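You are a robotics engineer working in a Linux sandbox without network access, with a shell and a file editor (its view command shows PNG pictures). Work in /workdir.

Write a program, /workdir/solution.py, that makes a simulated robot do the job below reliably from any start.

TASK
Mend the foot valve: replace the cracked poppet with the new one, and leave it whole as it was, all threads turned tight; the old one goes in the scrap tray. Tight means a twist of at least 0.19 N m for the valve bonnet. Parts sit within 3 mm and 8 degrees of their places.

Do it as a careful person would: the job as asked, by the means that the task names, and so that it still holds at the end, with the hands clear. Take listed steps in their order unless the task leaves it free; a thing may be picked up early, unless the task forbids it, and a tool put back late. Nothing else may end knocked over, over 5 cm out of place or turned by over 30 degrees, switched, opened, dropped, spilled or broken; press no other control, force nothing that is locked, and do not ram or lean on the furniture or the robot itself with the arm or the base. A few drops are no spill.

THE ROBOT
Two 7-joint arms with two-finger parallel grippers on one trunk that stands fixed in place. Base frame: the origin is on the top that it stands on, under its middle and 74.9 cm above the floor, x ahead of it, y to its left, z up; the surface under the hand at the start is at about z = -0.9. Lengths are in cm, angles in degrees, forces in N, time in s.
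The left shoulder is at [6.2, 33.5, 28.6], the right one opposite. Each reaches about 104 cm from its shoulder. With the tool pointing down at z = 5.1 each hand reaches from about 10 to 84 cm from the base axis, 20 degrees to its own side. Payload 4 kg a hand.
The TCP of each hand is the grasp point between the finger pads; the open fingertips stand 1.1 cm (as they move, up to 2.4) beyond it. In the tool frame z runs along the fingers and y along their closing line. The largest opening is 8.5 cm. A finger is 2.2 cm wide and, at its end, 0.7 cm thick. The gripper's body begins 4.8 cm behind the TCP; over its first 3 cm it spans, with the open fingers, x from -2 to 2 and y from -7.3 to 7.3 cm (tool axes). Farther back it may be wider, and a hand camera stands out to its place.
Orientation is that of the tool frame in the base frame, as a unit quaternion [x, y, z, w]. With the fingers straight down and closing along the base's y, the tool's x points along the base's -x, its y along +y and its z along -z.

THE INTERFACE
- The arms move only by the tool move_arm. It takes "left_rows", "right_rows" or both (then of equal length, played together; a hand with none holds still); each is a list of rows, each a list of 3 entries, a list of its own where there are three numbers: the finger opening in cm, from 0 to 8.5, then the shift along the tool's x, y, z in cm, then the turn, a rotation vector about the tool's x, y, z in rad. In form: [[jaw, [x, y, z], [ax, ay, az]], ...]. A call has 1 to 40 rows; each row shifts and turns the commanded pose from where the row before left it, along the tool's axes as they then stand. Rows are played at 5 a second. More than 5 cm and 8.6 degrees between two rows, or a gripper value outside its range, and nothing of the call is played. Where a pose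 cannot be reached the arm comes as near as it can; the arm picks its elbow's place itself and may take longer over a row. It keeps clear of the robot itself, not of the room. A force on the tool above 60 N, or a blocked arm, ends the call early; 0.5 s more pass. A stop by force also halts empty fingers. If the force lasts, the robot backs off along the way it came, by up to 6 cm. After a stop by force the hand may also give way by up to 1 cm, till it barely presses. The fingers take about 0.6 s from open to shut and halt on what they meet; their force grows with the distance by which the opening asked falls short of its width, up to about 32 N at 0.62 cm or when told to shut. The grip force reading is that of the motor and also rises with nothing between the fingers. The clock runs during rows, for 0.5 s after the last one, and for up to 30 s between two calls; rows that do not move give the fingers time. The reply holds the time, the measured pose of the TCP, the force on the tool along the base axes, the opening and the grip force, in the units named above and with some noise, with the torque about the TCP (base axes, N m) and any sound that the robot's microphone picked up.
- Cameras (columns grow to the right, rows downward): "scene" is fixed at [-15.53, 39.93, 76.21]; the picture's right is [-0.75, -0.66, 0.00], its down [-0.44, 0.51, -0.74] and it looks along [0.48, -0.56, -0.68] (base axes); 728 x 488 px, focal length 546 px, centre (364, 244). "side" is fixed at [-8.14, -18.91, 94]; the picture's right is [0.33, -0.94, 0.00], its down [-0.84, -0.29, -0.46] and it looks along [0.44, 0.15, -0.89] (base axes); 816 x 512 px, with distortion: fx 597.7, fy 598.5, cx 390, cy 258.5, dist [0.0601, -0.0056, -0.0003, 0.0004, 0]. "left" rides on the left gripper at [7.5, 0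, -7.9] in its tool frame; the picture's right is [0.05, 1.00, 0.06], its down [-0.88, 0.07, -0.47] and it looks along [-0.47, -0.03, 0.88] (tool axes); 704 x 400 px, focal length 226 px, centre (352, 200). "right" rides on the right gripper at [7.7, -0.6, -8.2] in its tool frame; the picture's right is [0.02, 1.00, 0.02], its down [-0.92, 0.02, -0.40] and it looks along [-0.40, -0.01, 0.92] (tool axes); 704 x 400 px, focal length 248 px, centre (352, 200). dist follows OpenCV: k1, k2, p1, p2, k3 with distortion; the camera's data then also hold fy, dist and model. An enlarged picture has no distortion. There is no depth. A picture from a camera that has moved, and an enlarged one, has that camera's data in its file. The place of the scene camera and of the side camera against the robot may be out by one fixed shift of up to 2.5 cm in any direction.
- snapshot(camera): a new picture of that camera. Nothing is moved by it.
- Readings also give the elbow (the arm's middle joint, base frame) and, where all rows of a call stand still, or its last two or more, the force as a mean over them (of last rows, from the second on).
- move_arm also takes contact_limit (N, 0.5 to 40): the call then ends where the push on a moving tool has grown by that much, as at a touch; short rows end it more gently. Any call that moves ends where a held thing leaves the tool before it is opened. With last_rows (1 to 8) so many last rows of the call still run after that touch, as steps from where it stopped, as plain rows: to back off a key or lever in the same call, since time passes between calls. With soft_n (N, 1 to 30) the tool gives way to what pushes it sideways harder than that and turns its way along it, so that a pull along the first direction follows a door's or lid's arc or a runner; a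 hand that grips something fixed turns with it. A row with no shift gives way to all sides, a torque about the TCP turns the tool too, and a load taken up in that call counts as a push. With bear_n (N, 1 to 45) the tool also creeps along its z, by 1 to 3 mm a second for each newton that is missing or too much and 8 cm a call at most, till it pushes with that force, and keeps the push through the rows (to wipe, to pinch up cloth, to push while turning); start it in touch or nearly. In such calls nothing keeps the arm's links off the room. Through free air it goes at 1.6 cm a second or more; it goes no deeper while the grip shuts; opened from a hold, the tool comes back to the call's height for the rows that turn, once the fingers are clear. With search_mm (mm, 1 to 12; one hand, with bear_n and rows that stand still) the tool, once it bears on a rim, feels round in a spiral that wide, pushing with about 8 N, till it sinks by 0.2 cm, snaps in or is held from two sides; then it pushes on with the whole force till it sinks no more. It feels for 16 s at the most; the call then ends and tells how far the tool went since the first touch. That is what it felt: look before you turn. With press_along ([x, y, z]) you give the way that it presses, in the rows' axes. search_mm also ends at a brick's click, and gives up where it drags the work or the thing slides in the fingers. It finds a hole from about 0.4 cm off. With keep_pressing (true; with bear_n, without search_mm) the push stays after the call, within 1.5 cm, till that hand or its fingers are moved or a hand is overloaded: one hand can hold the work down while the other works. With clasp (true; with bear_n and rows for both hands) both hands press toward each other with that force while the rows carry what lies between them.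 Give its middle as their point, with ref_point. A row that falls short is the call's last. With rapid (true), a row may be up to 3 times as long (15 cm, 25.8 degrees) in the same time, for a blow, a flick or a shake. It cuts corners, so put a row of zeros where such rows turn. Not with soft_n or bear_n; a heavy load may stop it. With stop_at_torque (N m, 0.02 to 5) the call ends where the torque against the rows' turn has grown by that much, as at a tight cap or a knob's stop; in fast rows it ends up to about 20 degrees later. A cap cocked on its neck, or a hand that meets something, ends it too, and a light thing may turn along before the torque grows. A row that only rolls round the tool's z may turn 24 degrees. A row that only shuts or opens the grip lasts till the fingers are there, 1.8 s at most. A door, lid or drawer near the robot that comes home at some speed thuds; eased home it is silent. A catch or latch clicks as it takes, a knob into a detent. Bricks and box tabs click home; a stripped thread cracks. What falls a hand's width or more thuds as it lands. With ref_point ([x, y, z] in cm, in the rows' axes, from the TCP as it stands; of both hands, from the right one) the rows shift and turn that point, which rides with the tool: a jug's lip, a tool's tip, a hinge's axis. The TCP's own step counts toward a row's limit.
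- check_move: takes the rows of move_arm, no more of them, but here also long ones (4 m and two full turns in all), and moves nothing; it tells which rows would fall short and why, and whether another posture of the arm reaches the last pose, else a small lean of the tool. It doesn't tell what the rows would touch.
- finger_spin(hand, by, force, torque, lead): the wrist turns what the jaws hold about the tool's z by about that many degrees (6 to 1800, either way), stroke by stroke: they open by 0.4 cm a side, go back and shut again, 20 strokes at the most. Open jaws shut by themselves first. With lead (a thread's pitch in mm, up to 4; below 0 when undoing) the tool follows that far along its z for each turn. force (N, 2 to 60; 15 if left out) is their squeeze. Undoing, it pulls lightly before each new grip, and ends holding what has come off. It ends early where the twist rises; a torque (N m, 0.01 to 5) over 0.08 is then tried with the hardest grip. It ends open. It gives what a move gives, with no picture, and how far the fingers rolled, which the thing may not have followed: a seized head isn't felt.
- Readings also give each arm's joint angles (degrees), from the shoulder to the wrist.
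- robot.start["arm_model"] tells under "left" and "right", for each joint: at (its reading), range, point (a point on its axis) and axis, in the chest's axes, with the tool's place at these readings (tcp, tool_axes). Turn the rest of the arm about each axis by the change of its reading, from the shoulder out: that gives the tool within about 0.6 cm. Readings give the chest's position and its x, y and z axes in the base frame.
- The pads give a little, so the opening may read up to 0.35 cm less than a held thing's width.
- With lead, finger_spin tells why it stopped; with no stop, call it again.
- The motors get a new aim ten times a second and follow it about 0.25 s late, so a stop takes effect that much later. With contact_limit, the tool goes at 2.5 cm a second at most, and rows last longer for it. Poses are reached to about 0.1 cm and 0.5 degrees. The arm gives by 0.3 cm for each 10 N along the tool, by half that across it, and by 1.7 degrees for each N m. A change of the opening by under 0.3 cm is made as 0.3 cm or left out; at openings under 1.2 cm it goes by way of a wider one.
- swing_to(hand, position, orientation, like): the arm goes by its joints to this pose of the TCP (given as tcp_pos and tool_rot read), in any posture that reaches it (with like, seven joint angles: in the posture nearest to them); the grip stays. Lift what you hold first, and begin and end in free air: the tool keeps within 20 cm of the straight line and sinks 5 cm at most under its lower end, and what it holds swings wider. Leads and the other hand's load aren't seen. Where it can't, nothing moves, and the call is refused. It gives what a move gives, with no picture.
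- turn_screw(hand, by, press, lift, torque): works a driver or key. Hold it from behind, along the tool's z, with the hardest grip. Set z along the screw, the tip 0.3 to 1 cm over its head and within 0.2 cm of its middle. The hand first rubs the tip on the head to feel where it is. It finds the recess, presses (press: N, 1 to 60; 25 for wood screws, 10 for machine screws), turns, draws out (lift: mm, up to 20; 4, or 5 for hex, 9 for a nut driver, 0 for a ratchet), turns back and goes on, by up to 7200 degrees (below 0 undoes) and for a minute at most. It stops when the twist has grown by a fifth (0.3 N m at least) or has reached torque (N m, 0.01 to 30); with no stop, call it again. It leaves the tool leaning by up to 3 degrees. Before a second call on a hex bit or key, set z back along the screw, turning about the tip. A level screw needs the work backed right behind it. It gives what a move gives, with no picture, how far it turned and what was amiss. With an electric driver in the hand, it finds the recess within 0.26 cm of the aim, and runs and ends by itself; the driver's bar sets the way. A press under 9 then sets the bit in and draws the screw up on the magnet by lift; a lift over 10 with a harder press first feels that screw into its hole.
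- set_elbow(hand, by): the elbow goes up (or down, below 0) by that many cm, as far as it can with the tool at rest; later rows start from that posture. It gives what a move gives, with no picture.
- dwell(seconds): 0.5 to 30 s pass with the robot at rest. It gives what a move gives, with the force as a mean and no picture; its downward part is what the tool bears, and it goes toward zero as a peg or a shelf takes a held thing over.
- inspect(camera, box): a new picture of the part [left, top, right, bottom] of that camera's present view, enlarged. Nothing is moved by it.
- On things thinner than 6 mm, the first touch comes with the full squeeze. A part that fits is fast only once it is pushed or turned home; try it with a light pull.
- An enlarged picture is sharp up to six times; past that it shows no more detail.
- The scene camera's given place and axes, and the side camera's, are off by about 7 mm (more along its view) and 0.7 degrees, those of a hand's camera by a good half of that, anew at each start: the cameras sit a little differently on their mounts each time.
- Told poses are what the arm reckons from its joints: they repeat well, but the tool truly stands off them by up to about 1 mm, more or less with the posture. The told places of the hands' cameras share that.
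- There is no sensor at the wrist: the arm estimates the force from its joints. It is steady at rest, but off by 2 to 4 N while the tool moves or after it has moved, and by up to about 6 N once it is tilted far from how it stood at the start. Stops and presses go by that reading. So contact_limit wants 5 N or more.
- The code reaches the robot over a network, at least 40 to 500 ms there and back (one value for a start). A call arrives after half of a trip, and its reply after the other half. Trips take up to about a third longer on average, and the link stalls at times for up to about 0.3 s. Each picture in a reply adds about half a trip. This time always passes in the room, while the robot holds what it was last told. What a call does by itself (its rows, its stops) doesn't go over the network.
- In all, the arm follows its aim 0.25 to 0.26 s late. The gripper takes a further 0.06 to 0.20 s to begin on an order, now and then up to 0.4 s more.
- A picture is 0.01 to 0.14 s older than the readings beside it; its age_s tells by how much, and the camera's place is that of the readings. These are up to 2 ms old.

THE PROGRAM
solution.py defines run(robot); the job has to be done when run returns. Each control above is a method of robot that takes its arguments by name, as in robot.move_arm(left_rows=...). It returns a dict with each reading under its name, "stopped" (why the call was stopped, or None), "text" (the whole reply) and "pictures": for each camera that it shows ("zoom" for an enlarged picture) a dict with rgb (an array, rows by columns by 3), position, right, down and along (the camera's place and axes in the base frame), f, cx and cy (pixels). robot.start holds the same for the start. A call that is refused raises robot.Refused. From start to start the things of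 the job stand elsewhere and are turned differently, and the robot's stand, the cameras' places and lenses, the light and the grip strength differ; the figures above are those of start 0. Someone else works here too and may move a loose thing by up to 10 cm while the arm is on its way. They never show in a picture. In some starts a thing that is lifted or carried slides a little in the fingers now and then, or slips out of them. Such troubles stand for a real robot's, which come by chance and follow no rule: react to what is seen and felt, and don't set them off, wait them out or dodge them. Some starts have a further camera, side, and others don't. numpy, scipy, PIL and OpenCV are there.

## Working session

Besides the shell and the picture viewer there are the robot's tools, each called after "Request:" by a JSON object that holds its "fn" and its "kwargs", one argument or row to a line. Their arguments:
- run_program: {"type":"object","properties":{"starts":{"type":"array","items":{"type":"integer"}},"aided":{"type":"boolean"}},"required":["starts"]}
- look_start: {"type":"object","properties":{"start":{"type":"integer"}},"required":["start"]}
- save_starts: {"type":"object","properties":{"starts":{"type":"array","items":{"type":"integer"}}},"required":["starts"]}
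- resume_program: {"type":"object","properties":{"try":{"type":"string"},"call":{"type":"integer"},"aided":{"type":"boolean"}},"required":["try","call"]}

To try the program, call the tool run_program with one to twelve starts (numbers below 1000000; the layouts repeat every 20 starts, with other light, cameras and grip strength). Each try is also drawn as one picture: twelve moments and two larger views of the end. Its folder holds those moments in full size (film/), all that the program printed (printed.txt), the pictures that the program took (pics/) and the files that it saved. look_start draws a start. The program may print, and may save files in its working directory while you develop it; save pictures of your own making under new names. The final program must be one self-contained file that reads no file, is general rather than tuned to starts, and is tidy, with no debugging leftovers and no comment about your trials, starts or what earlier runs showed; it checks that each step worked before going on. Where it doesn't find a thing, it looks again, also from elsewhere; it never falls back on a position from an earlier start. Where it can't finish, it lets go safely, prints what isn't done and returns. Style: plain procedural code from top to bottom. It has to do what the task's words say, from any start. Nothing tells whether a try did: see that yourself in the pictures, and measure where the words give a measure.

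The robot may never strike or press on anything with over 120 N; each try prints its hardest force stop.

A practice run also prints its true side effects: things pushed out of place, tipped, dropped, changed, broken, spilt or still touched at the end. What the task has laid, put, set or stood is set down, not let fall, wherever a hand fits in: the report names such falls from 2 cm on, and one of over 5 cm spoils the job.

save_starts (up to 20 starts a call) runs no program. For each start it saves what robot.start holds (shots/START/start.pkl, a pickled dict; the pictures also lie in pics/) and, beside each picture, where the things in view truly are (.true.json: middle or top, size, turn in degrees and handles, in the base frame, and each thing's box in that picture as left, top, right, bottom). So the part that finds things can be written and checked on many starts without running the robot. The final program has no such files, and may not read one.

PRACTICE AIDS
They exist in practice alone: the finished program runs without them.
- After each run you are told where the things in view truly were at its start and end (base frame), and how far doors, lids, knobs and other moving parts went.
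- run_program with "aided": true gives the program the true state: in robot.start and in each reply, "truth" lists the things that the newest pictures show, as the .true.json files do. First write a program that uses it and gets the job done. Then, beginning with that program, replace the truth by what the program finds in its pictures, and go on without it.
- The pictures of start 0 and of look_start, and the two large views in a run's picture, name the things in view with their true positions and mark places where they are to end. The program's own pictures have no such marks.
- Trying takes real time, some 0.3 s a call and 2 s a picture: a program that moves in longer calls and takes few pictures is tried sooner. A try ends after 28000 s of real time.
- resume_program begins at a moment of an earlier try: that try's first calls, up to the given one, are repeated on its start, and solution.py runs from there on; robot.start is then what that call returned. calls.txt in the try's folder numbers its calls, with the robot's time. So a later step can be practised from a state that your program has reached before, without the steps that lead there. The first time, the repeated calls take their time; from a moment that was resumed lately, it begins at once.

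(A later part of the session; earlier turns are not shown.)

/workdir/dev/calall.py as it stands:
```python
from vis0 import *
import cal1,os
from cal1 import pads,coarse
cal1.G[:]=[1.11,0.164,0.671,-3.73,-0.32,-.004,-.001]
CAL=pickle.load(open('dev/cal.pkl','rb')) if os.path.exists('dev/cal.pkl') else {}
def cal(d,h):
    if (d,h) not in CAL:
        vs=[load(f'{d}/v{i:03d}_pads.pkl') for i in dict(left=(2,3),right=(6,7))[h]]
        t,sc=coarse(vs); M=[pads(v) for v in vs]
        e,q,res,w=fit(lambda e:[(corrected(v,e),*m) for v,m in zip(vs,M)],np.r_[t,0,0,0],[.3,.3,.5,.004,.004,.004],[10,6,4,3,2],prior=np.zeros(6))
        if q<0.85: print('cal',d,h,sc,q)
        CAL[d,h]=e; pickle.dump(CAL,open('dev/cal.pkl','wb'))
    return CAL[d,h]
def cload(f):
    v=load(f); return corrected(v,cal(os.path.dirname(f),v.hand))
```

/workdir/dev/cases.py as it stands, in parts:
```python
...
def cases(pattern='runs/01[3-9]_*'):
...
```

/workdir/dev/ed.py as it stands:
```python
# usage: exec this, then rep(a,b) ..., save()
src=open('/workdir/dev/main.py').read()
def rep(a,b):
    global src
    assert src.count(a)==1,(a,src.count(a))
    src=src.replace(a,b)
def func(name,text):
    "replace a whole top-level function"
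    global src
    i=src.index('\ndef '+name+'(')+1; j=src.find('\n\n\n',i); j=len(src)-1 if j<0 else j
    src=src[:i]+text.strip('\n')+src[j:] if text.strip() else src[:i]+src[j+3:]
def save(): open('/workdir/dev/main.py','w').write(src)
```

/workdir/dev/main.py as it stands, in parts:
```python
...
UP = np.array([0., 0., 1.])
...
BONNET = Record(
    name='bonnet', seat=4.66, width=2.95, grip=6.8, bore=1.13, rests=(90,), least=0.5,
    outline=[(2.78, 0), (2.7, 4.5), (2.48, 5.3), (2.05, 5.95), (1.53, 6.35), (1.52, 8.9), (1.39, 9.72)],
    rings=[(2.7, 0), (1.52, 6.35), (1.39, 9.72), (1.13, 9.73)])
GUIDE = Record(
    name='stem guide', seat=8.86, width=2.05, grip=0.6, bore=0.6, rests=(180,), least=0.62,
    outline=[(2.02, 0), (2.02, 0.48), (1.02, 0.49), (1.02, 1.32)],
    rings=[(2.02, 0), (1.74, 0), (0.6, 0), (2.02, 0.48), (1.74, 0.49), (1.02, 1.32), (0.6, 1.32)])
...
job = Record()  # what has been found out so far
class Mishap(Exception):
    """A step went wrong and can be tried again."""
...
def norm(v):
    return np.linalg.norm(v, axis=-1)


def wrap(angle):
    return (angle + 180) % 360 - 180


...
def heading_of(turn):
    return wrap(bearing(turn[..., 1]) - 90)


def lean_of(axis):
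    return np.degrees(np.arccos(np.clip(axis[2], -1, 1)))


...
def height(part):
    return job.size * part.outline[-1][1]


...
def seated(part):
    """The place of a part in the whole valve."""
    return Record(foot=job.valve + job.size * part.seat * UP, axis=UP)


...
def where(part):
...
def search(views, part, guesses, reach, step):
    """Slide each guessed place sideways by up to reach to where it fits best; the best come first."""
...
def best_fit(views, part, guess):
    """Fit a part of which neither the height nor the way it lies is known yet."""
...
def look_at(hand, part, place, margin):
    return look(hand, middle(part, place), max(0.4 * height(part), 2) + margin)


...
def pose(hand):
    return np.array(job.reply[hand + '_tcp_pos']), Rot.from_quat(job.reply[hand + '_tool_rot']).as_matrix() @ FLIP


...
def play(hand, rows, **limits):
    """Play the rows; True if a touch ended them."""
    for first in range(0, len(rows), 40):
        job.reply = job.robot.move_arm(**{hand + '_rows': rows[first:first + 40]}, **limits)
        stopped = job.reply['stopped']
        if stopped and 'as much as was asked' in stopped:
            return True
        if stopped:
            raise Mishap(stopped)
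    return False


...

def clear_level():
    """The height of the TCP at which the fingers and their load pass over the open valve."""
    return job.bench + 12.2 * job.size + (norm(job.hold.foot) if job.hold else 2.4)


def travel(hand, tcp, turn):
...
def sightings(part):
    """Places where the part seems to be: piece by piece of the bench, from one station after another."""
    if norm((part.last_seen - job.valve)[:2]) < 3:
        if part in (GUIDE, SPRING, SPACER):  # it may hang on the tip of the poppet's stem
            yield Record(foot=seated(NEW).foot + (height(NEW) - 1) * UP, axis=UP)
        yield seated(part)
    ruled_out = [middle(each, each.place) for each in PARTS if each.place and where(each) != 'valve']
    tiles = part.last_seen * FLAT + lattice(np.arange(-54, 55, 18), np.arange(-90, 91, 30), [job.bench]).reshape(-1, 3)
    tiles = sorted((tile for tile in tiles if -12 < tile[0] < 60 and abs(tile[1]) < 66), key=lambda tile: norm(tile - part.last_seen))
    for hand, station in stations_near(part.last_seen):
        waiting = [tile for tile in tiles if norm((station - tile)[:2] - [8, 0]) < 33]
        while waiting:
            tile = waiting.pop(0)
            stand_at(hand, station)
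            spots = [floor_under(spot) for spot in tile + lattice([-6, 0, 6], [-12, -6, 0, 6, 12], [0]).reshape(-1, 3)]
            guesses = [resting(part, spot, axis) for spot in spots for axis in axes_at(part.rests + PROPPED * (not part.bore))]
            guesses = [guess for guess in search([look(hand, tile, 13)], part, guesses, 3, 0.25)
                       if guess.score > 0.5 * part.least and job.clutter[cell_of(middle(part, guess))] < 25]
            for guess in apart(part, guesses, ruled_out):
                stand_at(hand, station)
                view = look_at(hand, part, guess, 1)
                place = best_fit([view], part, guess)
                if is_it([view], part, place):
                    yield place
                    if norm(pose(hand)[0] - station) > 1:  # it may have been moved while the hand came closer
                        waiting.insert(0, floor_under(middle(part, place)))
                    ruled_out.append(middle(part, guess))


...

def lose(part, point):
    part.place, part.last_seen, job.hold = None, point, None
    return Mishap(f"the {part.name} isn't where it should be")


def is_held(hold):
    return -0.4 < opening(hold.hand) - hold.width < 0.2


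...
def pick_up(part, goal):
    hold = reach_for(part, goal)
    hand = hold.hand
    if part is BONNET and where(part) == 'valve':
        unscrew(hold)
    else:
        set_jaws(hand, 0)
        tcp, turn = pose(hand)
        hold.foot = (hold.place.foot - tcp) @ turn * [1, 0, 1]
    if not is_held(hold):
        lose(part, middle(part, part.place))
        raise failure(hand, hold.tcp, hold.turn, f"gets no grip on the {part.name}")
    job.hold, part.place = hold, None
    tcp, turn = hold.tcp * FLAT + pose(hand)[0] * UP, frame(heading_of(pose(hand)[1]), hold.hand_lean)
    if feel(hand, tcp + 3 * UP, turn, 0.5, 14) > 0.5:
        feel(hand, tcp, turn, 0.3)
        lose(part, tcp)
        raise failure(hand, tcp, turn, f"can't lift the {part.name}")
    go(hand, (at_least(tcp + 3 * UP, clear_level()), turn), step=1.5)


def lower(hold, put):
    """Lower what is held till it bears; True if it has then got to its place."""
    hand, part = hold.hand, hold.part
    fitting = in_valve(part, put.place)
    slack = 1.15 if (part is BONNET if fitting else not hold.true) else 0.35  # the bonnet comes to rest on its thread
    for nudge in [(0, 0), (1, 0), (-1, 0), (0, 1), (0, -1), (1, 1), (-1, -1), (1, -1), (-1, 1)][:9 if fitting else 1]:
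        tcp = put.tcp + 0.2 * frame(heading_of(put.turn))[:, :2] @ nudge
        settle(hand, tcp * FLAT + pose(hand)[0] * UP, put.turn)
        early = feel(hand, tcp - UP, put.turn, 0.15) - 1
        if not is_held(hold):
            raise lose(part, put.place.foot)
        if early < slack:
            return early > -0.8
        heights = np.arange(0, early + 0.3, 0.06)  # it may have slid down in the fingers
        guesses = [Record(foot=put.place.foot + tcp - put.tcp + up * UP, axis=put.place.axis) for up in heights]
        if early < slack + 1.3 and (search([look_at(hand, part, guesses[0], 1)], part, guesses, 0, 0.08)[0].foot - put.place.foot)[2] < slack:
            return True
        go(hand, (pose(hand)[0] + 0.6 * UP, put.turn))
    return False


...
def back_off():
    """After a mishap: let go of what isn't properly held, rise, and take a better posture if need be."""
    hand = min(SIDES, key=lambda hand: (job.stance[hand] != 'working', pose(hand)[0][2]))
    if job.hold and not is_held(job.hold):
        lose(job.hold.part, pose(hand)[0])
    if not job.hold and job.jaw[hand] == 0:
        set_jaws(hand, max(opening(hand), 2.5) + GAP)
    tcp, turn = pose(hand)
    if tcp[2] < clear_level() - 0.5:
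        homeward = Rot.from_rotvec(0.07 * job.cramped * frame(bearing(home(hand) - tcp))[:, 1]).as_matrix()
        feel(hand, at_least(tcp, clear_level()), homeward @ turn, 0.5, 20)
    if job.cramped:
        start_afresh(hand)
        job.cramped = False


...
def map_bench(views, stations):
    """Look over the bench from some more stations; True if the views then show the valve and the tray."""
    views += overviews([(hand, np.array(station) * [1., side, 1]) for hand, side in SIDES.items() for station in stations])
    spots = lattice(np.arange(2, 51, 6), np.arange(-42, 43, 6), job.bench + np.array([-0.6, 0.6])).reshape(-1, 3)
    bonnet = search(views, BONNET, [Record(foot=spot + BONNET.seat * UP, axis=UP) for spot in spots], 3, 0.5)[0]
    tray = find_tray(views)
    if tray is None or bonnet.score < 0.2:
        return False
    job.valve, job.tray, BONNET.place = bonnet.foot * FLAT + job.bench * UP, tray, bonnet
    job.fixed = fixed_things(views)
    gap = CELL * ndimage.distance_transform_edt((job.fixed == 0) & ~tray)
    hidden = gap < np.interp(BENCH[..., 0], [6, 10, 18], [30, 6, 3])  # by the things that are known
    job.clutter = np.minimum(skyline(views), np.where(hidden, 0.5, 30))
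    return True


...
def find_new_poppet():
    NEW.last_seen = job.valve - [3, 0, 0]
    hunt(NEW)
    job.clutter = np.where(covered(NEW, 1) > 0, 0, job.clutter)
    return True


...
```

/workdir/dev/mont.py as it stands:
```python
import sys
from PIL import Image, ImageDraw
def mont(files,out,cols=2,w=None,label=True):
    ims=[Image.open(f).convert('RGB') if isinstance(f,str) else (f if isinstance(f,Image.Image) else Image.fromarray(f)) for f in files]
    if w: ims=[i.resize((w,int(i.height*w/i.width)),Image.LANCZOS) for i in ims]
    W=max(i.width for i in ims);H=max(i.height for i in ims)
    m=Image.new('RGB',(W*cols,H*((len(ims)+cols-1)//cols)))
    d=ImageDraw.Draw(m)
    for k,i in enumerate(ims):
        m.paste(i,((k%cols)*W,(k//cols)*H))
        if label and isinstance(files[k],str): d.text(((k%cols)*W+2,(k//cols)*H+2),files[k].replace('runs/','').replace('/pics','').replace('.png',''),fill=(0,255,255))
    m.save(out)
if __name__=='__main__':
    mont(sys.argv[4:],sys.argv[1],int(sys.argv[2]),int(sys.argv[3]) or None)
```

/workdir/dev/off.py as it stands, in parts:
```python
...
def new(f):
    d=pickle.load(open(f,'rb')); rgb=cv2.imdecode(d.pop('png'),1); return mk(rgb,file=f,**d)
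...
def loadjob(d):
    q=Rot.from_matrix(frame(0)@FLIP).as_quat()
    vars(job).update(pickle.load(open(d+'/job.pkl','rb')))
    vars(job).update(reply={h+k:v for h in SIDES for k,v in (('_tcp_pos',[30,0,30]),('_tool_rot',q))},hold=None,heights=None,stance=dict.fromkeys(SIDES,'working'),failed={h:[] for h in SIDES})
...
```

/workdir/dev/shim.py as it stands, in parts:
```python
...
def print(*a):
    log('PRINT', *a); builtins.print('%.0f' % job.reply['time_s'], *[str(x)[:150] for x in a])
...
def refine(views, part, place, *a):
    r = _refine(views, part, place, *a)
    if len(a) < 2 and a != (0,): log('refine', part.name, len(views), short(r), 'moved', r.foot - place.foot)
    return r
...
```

View /tmp/a.png

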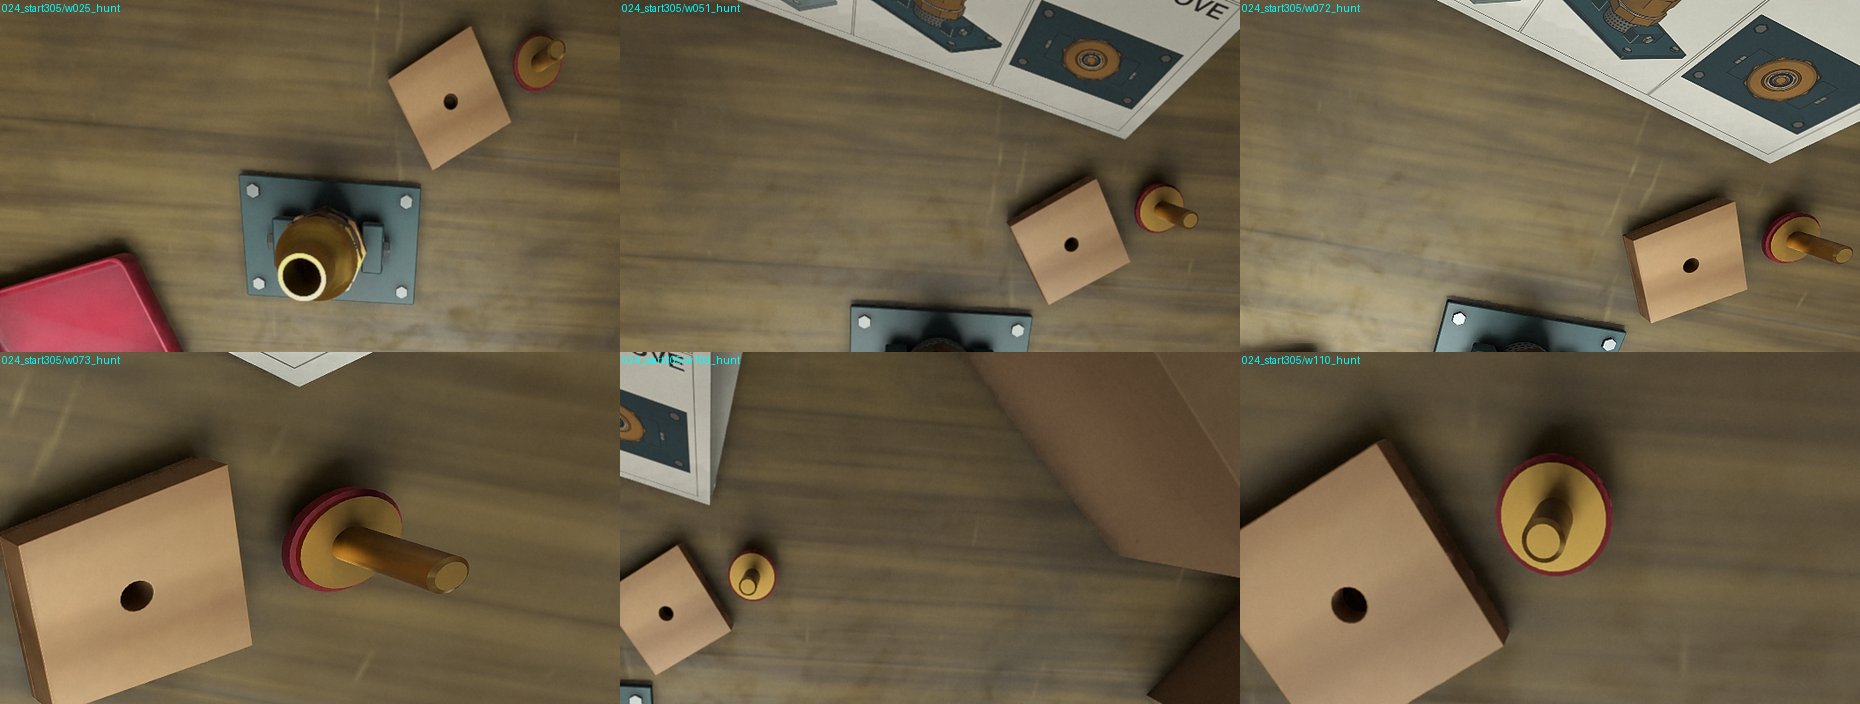

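```bash
cd /workdir && cat dev/off.py | head -60; cat dev/cases.py | head -40; grep -h "best_fit \[view, view\]" runs/01[5-7]_*/log.txt runs/024_*/log.txt | grep -v "score=.* ->" | cut -c20-230 | sed -E 's/ +/ /g' | sort -k5,6 | head -60
```

```text
import sys,os,glob,pickle,time
sys.path.insert(0,'/workdir/dev')
from mont import mont
import calall
exec(open('/workdir/dev/main.py').read())
for _p in PARTS: _p.pieces=edge_pieces(_p); _p.place=None
job.shoulder={'left':np.array([6,33,28.58]),'right':np.array([6,-33,28.58])}
def mk(rgb,**k):
    return Record(rgb=rgb,tone=cv2.GaussianBlur(np.log(rgb.astype(np.float32)+25),(0,0),0.8),fields={},**k)
def raw(f):
    v=calall.load(f)
    return mk(v.rgb,pos=v.pos,axes=v.axes,f=v.f,centre=v.centre,tcp=v.tcp,turn=v.tool@FLIP,opening=v.opening,truth=v.truth,file=f,cam=v.hand)
CAL2=pickle.load(open('dev/cal2.pkl','rb')) if os.path.exists('dev/cal2.pkl') else {}
def cal2(d,h):
    if (d,h) not in CAL2:
        CAL2[d,h]=mount_error([raw(f'{d}/v{i:03d}_pads.pkl') for i in dict(left=(2,3),right=(6,7))[h]]); pickle.dump(CAL2,open('dev/cal2.pkl','wb'))
    return CAL2[d,h]
def old(f):
    v=raw(f); v.pos=v.pos+cal2(os.path.dirname(f),v.cam)[0]@v.axes; return v
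def new(f):
    d=pickle.load(open(f,'rb')); rgb=cv2.imdecode(d.pop('png'),1); return mk(rgb,file=f,**d)
NAMES={'bonnet':'valve bonnet','stem guide':'stem guide','spring':'valve spring','spacer':'spring spacer','new poppet':'new poppet','cracked poppet':'cracked poppet'}
def tr(v,name):
    for x in v.truth:
        if x['name']==NAMES.get(name,name) and 'centre' in x: return x
_T={}
def setup(d):
    if d not in _T:
        T={}
        for f in sorted(glob.glob(d+'/v0*_over.pkl')+glob.glob(d+'/v0*_neck.pkl')):
            for x in pickle.load(open(f,'rb'))['truth']:
                if 'centre' in x: T[x['name']]=x
        _T[d]=T
    T=_T[d]; b=T['valve bonnet']; z0=T['leaflet']['foot_top_z'][0]
    job.size=(b['foot_top_z'][1]-z0+b['size'][2])/(14.36+9.7); job.bench=z0; job.valve=np.r_[b['centre'][:2],z0]
    return T
def draw(v,part,pl,scale=1,col=(0,255,0),im=None):
    if im is None: im=cv2.resize(v.rgb,None,fx=scale,fy=scale,interpolation=cv2.INTER_CUBIC)
    P=part_edges(v,part,pl,160)[0]
    for u in (project(v,P)+.5)*scale-.5:
        cv2.circle(im,(int(u[0]*16),int(u[1]*16)),16,col,-1,cv2.LINE_AA,4)
    return im
def mapimg(h,top=12):
    return cv2.resize(cv2.applyColorMap(np.clip(h/top*255,0,255).astype(np.uint8)[::-1,::-1].copy(),cv2.COLORMAP_TURBO)[...,::-1],None,fx=2,fy=2,interpolation=cv2.INTER_NEAREST)
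RUNS=[d for d in sorted(glob.glob('runs/00[89]_*')+glob.glob('runs/012_*')) if not d.endswith('start10')]
np.set_printoptions(precision=2,suppress=True,linewidth=200)
def loadjob(d):
    q=Rot.from_matrix(frame(0)@FLIP).as_quat()
    vars(job).update(pickle.load(open(d+'/job.pkl','rb')))
    vars(job).update(reply={h+k:v for h in SIDES for k,v in (('_tcp_pos',[30,0,30]),('_tool_rot',q))},hold=None,heights=None,stance=dict.fromkeys(SIDES,'working'),failed={h:[] for h in SIDES})
def plan(p,g,n=5):
    for i in range(n):
        if where(p)==g and lean_of(p.place.axis)<1: break
        h=best_hold(p,g); s=strain_holding(h,h.tcp,h.turn); p.place=None; measure_room(); put=best_put(h,*targets(p,h.hand,g)); p.place=put.place
        job.stance={h.hand:'working',other(h.hand):'parked'}; job.reply[h.hand+'_tool_rot']=Rot.from_matrix(put.turn@FLIP).as_quat()
        print(f"  {p.name}:{h.hand} h{h.heading:.0f} l{h.hand_lean} s{h.slant:.0f} tcp{h.tcp} ({s:.1f}) > h{heading_of(put.turn):.0f} ({put.cost:.1f}) {put.place.foot} {put.place.axis}")
import re,glob,numpy as np
def vec(s): return np.array([float(x) for x in s.replace(',',' ').split()])
def cases(pattern='runs/01[3-9]_*'):
    out=[]
    for d in sorted(glob.glob(pattern)):
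        looks=[]; L=open(d+'/log.txt').read().split('\n'); lastref=None; hunting=None
        for i,l in enumerate(L):
            m=re.search(r'look (w\S+) (.*)',l)
            if '> hunt' in l: hunting=l.split('> hunt ')[1].strip()
            if m:
                looks.append(d+'/'+m.group(1))
                if 'hunt' in m.group(1) and 'best_fit' not in L[i+1]: out.append(dict(kind='tile',part=hunting,files=looks[-1:],tile=vec(m.group(2).strip('[] ')),t=float(l.split()[0]),run=d))
            if ' refine ' in l: lastref=l
            m=re.search(r'= (locate \w+|best_fit \[view\]|best_fit \[view, view\]) ([a-z ]+) \{',l)
            if m:
                kind={'l':'locate'}.get(m.group(1)[0]) or ('2v' if ',' in m.group(1) else '1v')
                P=re.findall(r'foot=\[([^]]*)\] axis=\[([^]]*)\](?: score=([-0-9.]+))?',l+(lastref if '-> None' in l else ''))
                t=re.search(r'TRUTH \[([^]]*)\] tilt (\w+)',l); e=re.search(r'ERR \[([^]]*)\]',l)
                out.append(dict(kind=kind,part=m.group(2),files=looks[-2 if kind=='2v' else -1:],guess=(vec(P[0][0]),vec(P[0][1])),foot=vec(P[1][0]),axis=vec(P[1][1]),score=float(P[1][2]),
                    truth=t and vec(t.group(1)),tilt=t and t.group(2),err=np.linalg.norm(vec(e.group(1))) if e else None,none='-> None' in l,t=float(l.split()[0]),run=d))
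    return out
 [view, view] spacer {foot=[27.13 -3.56 4.82] axis=[0. 0. 1.]} -> {foot=[27.09 -3.5 4.73] axis=[ 0. -0. 1.] score=0.85} cpu 1.5 TRUTH [27.1, -3.5, 5.3] tilt 0 ERR [-0.01 0. -0.12]
 [view, view] spacer {foot=[27.13 -3.56 8.71] axis=[0. 0. 1.]} -> {foot=[29.06 -3.36 8.78] axis=[-0.06 0.02 1. ] score=0.38} cpu 1.3 TRUTH [27.1, -3.5, 5.3] tilt 0 ERR [1.93 0.15 3.93]
 [view, view] spring {foot=[25.48 -3.71 5.72] axis=[0. 0. 1.]} -> {foot=[23.97 -5.61 8.44] axis=[-0.16 -0.09 0.98] score=0.31} cpu 2.0 
 [view, view] spring {foot=[25.48 -3.71 8.65] axis=[0. 0. 1.]} -> {foot=[23.85 -5.32 8.53] axis=[-0.05 -0.1 0.99] score=0.29} cpu 2.0 
 [view, view] spring {foot=[25.4 -3.76 5.72] axis=[0. 0. 1.]} -> {foot=[25.34 -3.8 5.82] axis=[0.02 0. 1. ] score=0.65} cpu 1.9 
 [view, view] spring {foot=[25.4 -3.76 8.65] axis=[0. 0. 1.]} -> {foot=[25.29 -6.9 10.86] axis=[ 0.01 -0.13 0.99] score=0.24} cpu 1.7 
 [view, view] spacer {foot=[26.4 -6.8 4.71] axis=[0. 0. 1.]} -> {foot=[25.87 -8.01 4.94] axis=[0.38 0.93 0.01] score=0.48} cpu 1.4 
 [view, view] spacer {foot=[26.4 -6.8 4.71] axis=[0. 0. 1.]} -> {foot=[25.99 -6.39 3.98] axis=[ 0.21 -0.98 -0.05] score=0.42} cpu 1.2 
 [view, view] spacer {foot=[26.4 -6.8 4.71] axis=[0. 0. 1.]} -> {foot=[25.99 -6.39 4.07] axis=[ 0.27 -0.96 -0.05] score=0.42} cpu 1.6 
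 [view, view] spacer {foot=[26.4 -6.8 4.71] axis=[0. 0. 1.]} -> {foot=[26. -6.39 4.05] axis=[ 0.27 -0.96 -0.06] score=0.42} cpu 1.5 
 [view, view] spacer {foot=[26.4 -6.8 4.71] axis=[0. 0. 1.]} -> {foot=[26.61 -5.45 5.61] axis=[ 0.01 -1. -0.01] score=0.44} cpu 1.5 
 [view, view] spacer {foot=[26.4 -6.8 4.71] axis=[0. 0. 1.]} -> {foot=[27.12 -5.91 5.49] axis=[0.15 0.06 0.99] score=0.42} cpu 1.6 
 [view, view] spacer {foot=[26.4 -6.8 8.32] axis=[0. 0. 1.]} -> {foot=[28.22 -6.69 8.46] axis=[ 0.06 -0.09 0.99] score=0.39} cpu 1.2 
 [view, view] spacer {foot=[26.4 -6.8 8.32] axis=[0. 0. 1.]} -> {foot=[28.25 -6.71 8.27] axis=[ 0.01 -0.09 1. ] score=0.39} cpu 1.7 
 [view, view] spacer {foot=[26.4 -6.8 8.32] axis=[0. 0. 1.]} -> {foot=[28.26 -6.73 8.4 ] axis=[ 0.01 -0.05 1. ] score=0.39} cpu 1.5 
 [view, view] spacer {foot=[26.4 -6.8 8.32] axis=[0. 0. 1.]} -> {foot=[28.27 -6.8 8.42] axis=[0.02 0.04 1. ] score=0.38} cpu 1.5 
 [view, view] spacer {foot=[26.4 -6.8 8.32] axis=[0. 0. 1.]} -> {foot=[28.28 -6.77 8.49] axis=[0. 0.02 1. ] score=0.38} cpu 1.4 
 [view, view] spacer {foot=[26.4 -6.8 8.32] axis=[0. 0. 1.]} -> {foot=[29.13 -8.17 12.09] axis=[ 0.8 -0.53 0.27] score=0.49} cpu 1.7 
 [view, view] bonnet {foot=[24.71 -7.84 4.21] axis=[0. 0. 1.]} -> {foot=[24.75 -7.83 4.86] axis=[-0.01 -0. 1. ] score=0.82} cpu 3.6 
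 [view, view] bonnet {foot=[23.93 -9.36 3.77] axis=[0. 0. 1.]} -> {foot=[ 24.75 -13.65 8.25] axis=[0.1 0.99 0.09] score=0.30} cpu 1.6 TRUTH [34.1, 5.8, 1.8] tilt 90 ERR [ -8.88 -14.65 6.88]
 [view, view] spacer {foot=[23.88 -9.41 4.58] axis=[0. 0. 1.]} -> {foot=[25.04 -9.16 5.32] axis=[0.12 0.06 0.99] score=0.44} cpu 1.5 
 [view, view] spacer {foot=[25.3 -9.58 4.83] axis=[0. 0. 1.]} -> {foot=[24.6 -9.84 5.55] axis=[0. 1. 0.01] score=0.40} cpu 1.4 TRUTH [25.2, -9.3, 9.8] tilt 34 ERR [-0.6 -0.09 -4.24]
 [view, view] spacer {foot=[25.3 -9.58 4.83] axis=[0. 0. 1.]} -> {foot=[25.18 -9.52 5.12] axis=[0.02 0.04 1. ] score=0.80} cpu 1.5 TRUTH [25.2, -9.5, 5.3] tilt 0 ERR [-0.02 0. 0.27]
 [view, view] spacer {foot=[25.3 -9.58 4.83] axis=[0. 0. 1.]} -> {foot=[25.35 -8.91 6.41] axis=[-0.05 1. 0.03] score=0.45} cpu 1.6 TRUTH [25.2, -9.3, 9.8] tilt 34 ERR [ 0.13 0.84 -3.37]
 [view, view] spacer {foot=[25.3 -9.58 8.77] axis=[0. 0. 1.]} -> {foot=[24.4 -6.8 10.32] axis=[-0.02 0.09 1. ] score=0.35} cpu 1.6 TRUTH [25.2, -9.5, 5.3] tilt 0 ERR [-0.81 2.75 5.47]
 [view, view] spacer {foot=[25.3 -9.58 8.77] axis=[0. 0. 1.]} -> {foot=[25.1 -9.57 9.45] axis=[-0.01 0.43 0.9 ] score=0.59} cpu 1.8 TRUTH [25.2, -9.3, 9.8] tilt 34 ERR [-0.1 -0.08 0.06]
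 [view, view] spacer {foot=[25.3 -9.58 8.77] axis=[0. 0. 1.]} -> {foot=[25.14 -9.56 9.49] axis=[-0.03 0.43 0.9 ] score=0.58} cpu 1.5 TRUTH [25.2, -9.3, 9.8] tilt 34 ERR [-0.07 -0.06 0.1 ]
 [view, view] spacer {foot=[25.3 -9.58 8.77] axis=[0. 0. 1.]} -> {foot=[25.24 -9.55 9.57] axis=[-0.21 0.49 0.84] score=0.74} cpu 1.7 TRUTH [25.2, -9.3, 9.8] tilt 34 ERR [-0.06 -0.03 0.15]
 [view, view] spacer {foot=[ 15.2 -26.4 5.02] axis=[0. 0. 1.]} -> {foot=[ 15.85 -28.95 4.53] axis=[-0.14 0.99 0.02] score=0.42} cpu 1.4 
 [view, view] spacer {foot=[ 15.2 -26.4 8.84] axis=[0. 0. 1.]} -> {foot=[ 14.97 -27. 8.86] axis=[ 0.25 -0.97 -0.01] score=0.40} cpu 1.7 
 [view, view] bonnet {foot=[ 15.33 -26.27 4.27] axis=[0. 0. 1.]} -> {foot=[ 14.56 -26.38 6.08] axis=[ 0.02 -0.04 1. ] score=0.41} cpu 1.2 TRUTH [3.0, -24.0, 2.2] tilt 90 ERR [11.67 -2.55 8.85]
 [view, view] spacer {foot=[ 15.35 -26.32 5.11] axis=[0. 0. 1.]} -> {foot=[ 14.69 -27.28 4.08] axis=[-0.54 -0.84 -0.08] score=0.43} cpu 1.6 TRUTH [15.2, -26.4, 9.8] tilt 23 ERR [-0.75 -1.25 -5.76]
 [view, view] spacer {foot=[ 15.35 -26.32 5.11] axis=[0. 0. 1.]} -> {foot=[ 16.18 -24.8 7.2 ] axis=[-0.93 0.36 0.01] score=0.42} cpu 1.6 
 [view, view] bonnet {foot=[ 17.68 -19.55 4.71] axis=[0. 0. 1.]} -> {foot=[ 17.68 -19.62 5.45] axis=[-0. 0.01 1. ] score=0.80} cpu 1.6 
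 [view, view] spacer {foot=[ 18.14 -13.15 4.84] axis=[0. 0. 1.]} -> {foot=[ 18.07 -13.1 4.77] axis=[-0.01 -0.02 1. ] score=0.79} cpu 1.6 TRUTH [18.1, -13.1, 5.3] tilt 180 ERR [-0.03 -0.01 -0.08]
 [view, view] spacer {foot=[ 18.14 -13.15 8.69] axis=[0. 0. 1.]} -> {foot=[ 15.49 -14.68 12.22] axis=[-0.83 -0.49 0.27] score=0.57} cpu 1.8 TRUTH [18.1, -13.1, 5.3] tilt 180 ERR [-2.97 -1.8 7.04]
 [view, view] spring {foot=[ 18.14 -13.15 5.74] axis=[0. 0. 1.]} -> {foot=[ 18.93 -11.23 6.32] axis=[-0.14 -0.99 -0.06] score=0.24} cpu 1.8 
 [view, view] spring {foot=[ 18.14 -13.15 5.74] axis=[0. 0. 1.]} -> {foot=[ 19.06 -11.01 5.97] axis=[-0.24 -0.97 -0.01] score=0.24} cpu 1.8 
 [view, view] spring {foot=[ 18.14 -13.15 5.74] axis=[0. 0. 1.]} -> {foot=[ 19.38 -10.96 5.39] axis=[-0.44 -0.89 0.1 ] score=0.25} cpu 1.5 
 [view, view] spring {foot=[ 18.14 -13.15 5.74] axis=[0. 0. 1.]} -> {foot=[ 19.46 -10.53 5.75] axis=[-0.41 -0.91 0.03] score=0.28} cpu 1.9 
 [view, view] spring {foot=[ 18.14 -13.15 5.74] axis=[0. 0. 1.]} -> {foot=[ 20.12 -15.45 5.64] axis=[-0.66 0.75 0.09] score=0.31} cpu 1.9 TRUTH [24.9, -6.1, 0.2] tilt 90 ERR [-5.62 -8.4 5.56]
 [view, view] spring {foot=[ 18.14 -13.15 5.74] axis=[0. 0. 1.]} -> {foot=[ 20.33 -15.57 5.99] axis=[-0.42 0.9 0.09] score=0.26} cpu 1.8 
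 [view, view] spring {foot=[ 18.14 -13.15 5.74] axis=[0. 0. 1.]} -> {foot=[ 20.44 -15.54 6.24] axis=[-0.49 0.87 0.05] score=0.24} cpu 1.5 
 [view, view] spring {foot=[ 18.14 -13.15 8.69] axis=[0. 0. 1.]} -> {foot=[ 17.31 -15.16 9.54] axis=[-0.01 -0.2 0.98] score=0.27} cpu 1.8 
 [view, view] spring {foot=[ 18.14 -13.15 8.69] axis=[0. 0. 1.]} -> {foot=[ 19.23 -10.51 10.72] axis=[ 0.68 -0.73 0.02] score=0.18} cpu 1.9 
 [view, view] spring {foot=[ 18.14 -13.15 8.69] axis=[0. 0. 1.]} -> {foot=[ 19.24 -10.58 10.61] axis=[ 0.68 -0.73 0.05] score=0.19} cpu 1.8 
 [view, view] spring {foot=[ 18.14 -13.15 8.69] axis=[0. 0. 1.]} -> {foot=[ 19.45 -12.35 8.87] axis=[ 0.14 -0.99 -0.07] score=0.25} cpu 1.4 
 [view, view] spring {foot=[ 18.14 -13.15 8.69] axis=[0. 0. 1.]} -> {foot=[ 19.69 -12.88 8.72] axis=[-0.04 -1. 0.06] score=0.24} cpu 1.8 
 [view, view] spring {foot=[ 18.14 -13.15 8.69] axis=[0. 0. 1.]} -> {foot=[ 20.57 -12.08 10.94] axis=[ 0.26 -0.96 -0.04] score=0.22} cpu 1.8 
 [view, view] spring {foot=[ 18.14 -13.15 8.69] axis=[0. 0. 1.]} -> {foot=[ 21.4 -12.24 12.34] axis=[ 0.07 -1. -0.04] score=0.22} cpu 1.5 
 [view, view] bonnet {foot=[ 18.15 -13.19 4.01] axis=[0. 0. 1.]} -> {foot=[ 18.16 -12.99 4.56] axis=[0.04 0.03 1. ] score=0.79} cpu 1.5 TRUTH [18.4, -13.0, 9.6] tilt 3 ERR [-0.06 0.14 -0.08]
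 [view, view] bonnet {foot=[22.9 6.61 4.46] axis=[0. 0. 1.]} -> {foot=[22.94 6.6 5.18] axis=[-0.01 0. 1. ] score=0.81} cpu 1.6 TRUTH [22.9, 6.6, 10.2] tilt 0 ERR [-0. 0.02 -0.07]
 [view, view] new poppet {foot=[ 15.19 -26.38 2.88] axis=[0. 0. 1.]} -> {foot=[ 14.66 -26.58 10.76] axis=[ 0.1 0.03 -0.99] score=0.49} cpu 3.2 TRUTH [14.0, -8.5, 0.8] tilt 103 ERR [ 1.01 -17.97 6.5 ]
 [view, view] stem guide {foot=[ 15.33 -26.27 8.58] axis=[0. 0. 1.]} -> {foot=[ 15.41 -26.32 8.45] axis=[-0.02 0. 1. ] score=0.75} cpu 0.3 TRUTH [15.2, -26.3, 9.1] tilt 0 ERR [ 0.19 -0.02 0.02]
 [view, view] new poppet {foot=[ 17.72 -19.5 3.41] axis=[0. 0. 1.]} -> {foot=[ 17.73 -19.68 3.64] axis=[0. 0. 1.] score=0.87} cpu 4.0 
 [view, view] stem guide {foot=[ 18.15 -13.19 8.69] axis=[0. 0. 1.]} -> {foot=[ 18.2 -13.14 8.18] axis=[ 0.02 -0.01 1. ] score=0.81} cpu 0.3 TRUTH [18.2, -13.2, 8.9] tilt 0 ERR [ 0.01 0.05 -0.05]
 [view, view] new poppet {foot=[ 18.19 -13.17 2.7 ] axis=[0. 0. 1.]} -> {foot=[ 18.13 -16.14 12.63] axis=[-0.01 -0.05 -1. ] score=0.41} cpu 3.1 TRUTH [20.4, -1.1, 0.5] tilt 103 ERR [ -2.32 -15.23 8.64]
 [view, view] new poppet {foot=[19.41 8.74 3.36] axis=[0. 0. 1.]} -> {foot=[17.91 7.3 3.23] axis=[0.58 0.5 0.65] score=0.36} cpu 3.1 TRUTH [5.7, 1.0, 1.2] tilt 103 ERR [14.24 8.04 4.31]
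 [view, view] cracked poppet {foot=[20.89 2.57 2.74] axis=[0. 0. 1.]} -> {foot=[20.87 2.61 2.86] axis=[-0. -0. 1.] score=0.73} cpu 2.7 TRUTH [20.9, 2.6, 6.3] tilt 0 ERR [-0.03 -0. 0.04]
 [view, view] cracked poppet {foot=[21.43 3.48 3.08] axis=[0. 0. 1.]} -> {foot=[21.52 3.51 3.11] axis=[ 0. -0. 1.] score=0.76} cpu 2.8 TRUTH [21.5, 3.5, 6.6] tilt 0 ERR [0.02 0. 0.04]
```

```bash
cd /workdir && cat > /tmp/abs.py <<'EOF'
exec(open('/workdir/dev/off.py').read())
from cases import cases
C=cases('runs/015_*')+cases('runs/024_*')
import collections
by=collections.defaultdict(list)
for c in C:
    if c['kind']=='locate' and not c['none']: by[c['run'],c['part']].append(c)
for (run,pn),cs in by.items():
    if pn not in('spring','stem guide'): continue
    if not os.path.exists(run+'/job.pkl'): continue
    loadjob(run)
    cs=[c for c in cs if norm((c['foot']-job.valve)[:2])<1]
    if len(cs)<2: continue
    V=[new(cs[0]['files'][0]),new(cs[-1]['files'][0])]
    p=best_fit(V,GUIDE,seated(GUIDE))
    s=[refine([v],GUIDE,search([v],GUIDE,[seated(GUIDE)],1.2,.1)[0]).score for v in V]
    print(run[5:],pn[:6],'dh %4.0f'%wrap(heading_of(V[0].turn)-heading_of(V[1].turn)),'2v %.2f'%p.score,p.foot-seated(GUIDE).foot,'%.0f'%lean_of(p.axis),'loc',np.array(s))
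EOF
python /tmp/abs.py | sort -k2,2
```

```text
015_start101 spring dh   90 2v 0.36 [ 1.2  -1.33  0.07] 71 loc [0.42 0.45]
015_start103 spring dh    0 2v 0.59 [ 0.82  0.21 -2.13] 9 loc [0.48 0.48]
015_start104 spring dh   -0 2v 0.57 [ 0.79  1.68 -0.8 ] 25 loc [0.47 0.45]
015_start107 spring dh  165 2v 0.31 [ 0.39 -1.83 -0.94] 21 loc [0.46 0.49]
015_start108 spring dh  165 2v 0.35 [ 0.47  1.23 -0.82] 23 loc [0.46 0.17]
015_start110 spring dh   90 2v 0.30 [ 1.87 -1.49  1.41] 71 loc [0.49 0.48]
015_start111 spring dh  -15 2v 0.53 [ 0.35  1.65 -0.75] 20 loc [0.41 0.48]
015_start114 spring dh  150 2v 0.30 [ 0.46 -1.69 -0.73] 20 loc [0.45 0.49]
015_start115 spring dh   15 2v 0.46 [ 0.51 -1.75 -0.34] 16 loc [0.44 0.45]
015_start117 spring dh  -75 2v 0.27 [-0.01 -2.79  2.4 ] 65 loc [0.45 0.43]
015_start118 spring dh  150 2v 0.33 [ 0.23 -1.85 -1.08] 22 loc [0.48 0.44]
015_start119 spring dh  120 2v 0.21 [0.42 1.93 1.08] 65 loc [0.46 0.44]
024_start300 spring dh  -15 2v 0.55 [ 1.59  0.85 -0.98] 16 loc [0.43 0.43]
024_start301 spring dh -150 2v 0.31 [ 0.68  1.98 -1.03] 24 loc [0.4  0.46]
024_start302 spring dh -150 2v 0.33 [ 0.74  1.11 -0.95] 29 loc [0.21 0.5 ]
024_start305 spring dh  165 2v 0.33 [-0.21 -1.71 -0.93] 19 loc [0.47 0.47]
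024_start306 spring dh    0 2v 0.59 [ 0.29 -2.06 -0.3 ] 16 loc [0.25 0.46]
024_start309 spring dh  -30 2v 0.44 [ 0.66 -0.11 -1.8 ] 12 loc [0.42 0.47]
024_start310 spring dh   60 2v 0.35 [-1.08 -1.05 -0.17] 69 loc [0.23 0.41]
024_start312 spring dh    0 2v 0.39 [0.74 2.28 1.37] 62 loc [0.43 0.44]
024_start313 spring dh  -75 2v 0.38 [ 1.27 -0.48 -0.63] 67 loc [0.41 0.15]
024_start315 spring dh   90 2v 0.31 [ 2.37 -0.59  1.64] 66 loc [0.41 0.46]
024_start316 spring dh    0 2v 0.59 [ 0.32 -1.66 -0.69] 16 loc [0.45 0.41]
015_start101 stem g dh   90 2v 0.80 [ 0.04  0.04 -0.07] 0 loc [0.86 0.76]
015_start103 stem g dh   30 2v 0.80 [-0.01 -0.08 -0.13] 1 loc [0.78 0.83]
015_start104 stem g dh   -0 2v 0.83 [-0.08 -0.07 -0.09] 1 loc [0.86 0.86]
015_start107 stem g dh  165 2v 0.75 [-0.    0.03 -0.05] 0 loc [0.78 0.78]
015_start108 stem g dh  150 2v 0.67 [ 0.07 -0.01  0.07] 0 loc [0.8  0.77]
015_start110 stem g dh   60 2v 0.69 [ 0.04  0.07 -0.17] 1 loc [0.8  0.75]
015_start111 stem g dh  -30 2v 0.82 [ 0.   -0.03 -0.02] 1 loc [0.84 0.8 ]
015_start114 stem g dh  165 2v 0.73 [ 0.05 -0.01 -0.06] 1 loc [0.74 0.78]
015_start115 stem g dh  165 2v 0.76 [-0.    0.04  0.03] 0 loc [0.8  0.76]
015_start117 stem g dh  -59 2v 0.83 [ 0.07 -0.09  0.03] 0 loc [0.78 0.88]
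015_start118 stem g dh  150 2v 0.79 [ 0.05 -0.04 -0.13] 1 loc [0.83 0.76]
015_start119 stem g dh  105 2v 0.80 [-0.02  0.   -0.08] 1 loc [0.83 0.81]
024_start300 stem g dh    0 2v 0.87 [-0.08 -0.04 -0.05] 1 loc [0.87 0.86]
024_start301 stem g dh -150 2v 0.76 [ 0.06 -0.01  0.15] 1 loc [0.71 0.79]
024_start302 stem g dh -150 2v 0.75 [ 0.03  0.01 -0.03] 1 loc [0.76 0.78]
024_start305 stem g dh  150 2v 0.61 [ 0.05 -0.01 -0.05] 0 loc [0.82 0.77]
024_start306 stem g dh   15 2v 0.77 [-0.03 -0.01 -0.18] 0 loc [0.81 0.8 ]
024_start309 stem g dh  -15 2v 0.73 [-0.03 -0.05 -0.03] 1 loc [0.79 0.8 ]
024_start310 stem g dh   15 2v 0.76 [ 0.04 -0.    0.06] 1 loc [0.77 0.76]
024_start312 stem g dh   -0 2v 0.78 [ 0.03  0.03 -0.02] 1 loc [0.8  0.81]
024_start313 stem g dh  -60 2v 0.74 [ 0.11 -0.07  0.02] 1 loc [0.75 0.84]
024_start315 stem g dh -150 2v 0.70 [ 0.06  0.1  -0.19] 0 loc [0.76 0.74]
024_start316 stem g dh   15 2v 0.78 [ 0.   -0.02 -0.09] 1 loc [0.8  0.78]
```

```bash
cd /workdir && cat > /tmp/e2.py <<'EOF'
exec(open('/workdir/dev/ed.py').read())
rep('''        stopped = job.reply['stopped']
        if stopped and''', '''        stopped = job.reply['stopped']
        if job.hold and not is_held(job.hold):
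            raise lose(job.hold.part, pose(job.hold.hand)[0], 'has slipped out of the fingers')
        if stopped and''')
rep('''def lose(part, point):
    part.place, part.last_seen, job.hold = None, point, None
    return Mishap(f"the {part.name} isn't where it should be")''', '''def lose(part, point, how="isn't where it was"):
    """Note a part as one to look for from this point outward, and give the mishap to raise."""
    part.place, part.last_seen, job.hold = None, point, None
    return Mishap(f'the {part.name} {how}')''')
rep('''        if not is_held(hold):
            raise lose(part, put.place.foot)
        if early < slack:''', '''        if early < slack:''')
rep('''    if job.hold and not is_held(job.hold):
        lose(job.hold.part, pose(hand)[0])
    if not job.hold and job.jaw''', '''    if not job.hold and job.jaw''')
rep('''        heights = np.arange(0, early + 0.3, 0.06)  # it may have slid down in the fingers
        guesses = [Record(foot=put.place.foot + tcp - put.tcp + up * UP, axis=put.place.axis) for up in heights]
        if early < slack + 1.3 and (search([look_at(hand, part, guesses[0], 1)], part, guesses, 0, 0.08)[0].foot - put.place.foot)[2] < slack:
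            return True
''', '''        if early < slack + height(part) - job.size * part.grip:  # it may have slid down in the fingers
            foot = put.place.foot + tcp - put.tcp
            guesses = [Record(foot=foot + up * UP, axis=put.place.axis) for up in np.arange(0, early + 0.3, 0.06)]
            if search([look_at(hand, part, guesses[0], 1)], part, guesses, 0, 0.08)[0].foot[2] < foot[2] + slack:
                return True
''')
func('clear_level', '''
def clear_level():
    """The height of the TCP at which the fingers and their load, even if it slides, pass over the open valve."""
    return job.bench + 10.7 * job.size + 2.4 + max(height(job.hold.part) if job.hold else 0, 1.5)
''')
rep("    if norm((part.last_seen - job.valve)[:2]) < 3:\n", "    if norm((part.last_seen - job.valve)[:2]) < 10 and not (BONNET.place and where(BONNET) == 'valve'):\n")
rep("NEW.last_seen = job.valve - [3, 0, 0]", "NEW.last_seen = job.valve")
rep("[8, 0]) < 33]", "[8, 0]) < 37]")
rep('''np.where(hidden, 0.5, 30))
''', '''np.where(hidden, 0.5, 30))
    job.clutter[:, [0, -1]] = 20  # for what may stand beyond the map
''')
save()
EOF
python /tmp/e2.py && cat dev/plans.py && cat dev/faults.py
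```

```text
import sys
src=open('/workdir/dev/off.py').read().replace('dev/main.py','dev/'+sys.argv[1]); exec(src)
import re
for d in sys.argv[2:]:
    loadjob(d); print(d)
    for sh in job.shoulder.values(): job.fixed[cells_near(sh,7.5)]=0; job.fixed[cells_near(sh,6.5)]=3; job.fixed[cells_near(sh,5.6)]=30
    for p in PARTS: p.place=seated(p)
    l=[l for l in open(d+'/log.txt') if 'best_fit [view, view] new poppet' in l][0]
    f,a=[np.array([float(x) for x in s.split()]) for s in re.findall(r'foot=\[([^]]*)\] axis=\[([^]]*)\]',l)[1]]
    NEW.place=Record(foot=f,axis=UP if a[2]>0.9 else frame(bearing(a),103)[:,2])
    job.clutter = np.where(covered(NEW, 1) > 0, 0, job.clutter)
    for p,g in [(p,'bench') for p in (BONNET,GUIDE,SPRING,SPACER)]+[(OLD,'tray')]+[(p,'valve') for p in (NEW,SPACER,SPRING,GUIDE,BONNET)]:
        if p in (BONNET,NEW,OLD,SPACER): plan(p,g)
        else:
            import io,contextlib
            with contextlib.redirect_stdout(io.StringIO()): plan(p,g)

# ======== DEV: drop parts on purpose ========
FAULT = dict(done={}, left=None, hold=None)
_play = play
def play(hand, rows, **limits):
    hold = job.hold
    if hold and hold.hand == hand and DEV['tag'] != 'lower':
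        if FAULT['hold'] is not hold:
            key = (hold.part.name, FAULT['goal'])
            FAULT.update(hold=hold, left=None if key in FAULT['done'] or FAULT['rng'].random() > FAULT_RATE.get(hold.part.name, 0.7) else int(FAULT['rng'].integers(6, 32)))
            FAULT['done'][key] = True
        k = FAULT['left']
        if k is not None:
            if k < len(rows):
                FAULT['left'] = None
                rows = rows[:k] + [[float(hold.width + 1.0), r[1], r[2]] for r in rows[k:k + 3]]
                _play(hand, rows, **limits)
                job.hold = None; set_jaws(hand, hold.width + 1); set_jaws(hand, 0); job.hold = hold
                raise Mishap(f'DROP {hold.part.name} at {pose(hand)[0].round()}')
            FAULT['left'] -= len(rows)
    return _play(hand, rows, **limits)
FAULT_RATE = {}
def scenario(robot):
    FAULT['rng'] = np.random.default_rng(int(robot.start['pictures']['left']['f'] * 1000))
    take_stock(robot); keep_at(ready_arms); survey()
    try:
        for part, FAULT['goal'] in [(p, 'bench') for p in (BONNET, GUIDE, SPRING, SPACER)] + [(OLD, 'tray')] + [(p, 'valve') for p in (NEW, SPACER, SPRING, GUIDE, BONNET)]:
            keep_at(bring, part, FAULT['goal'])
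        keep_at(check_scrap)
        print('OK')
    except Stuck as e:
        print('STUCK', part.name, FAULT['goal'], e)
```

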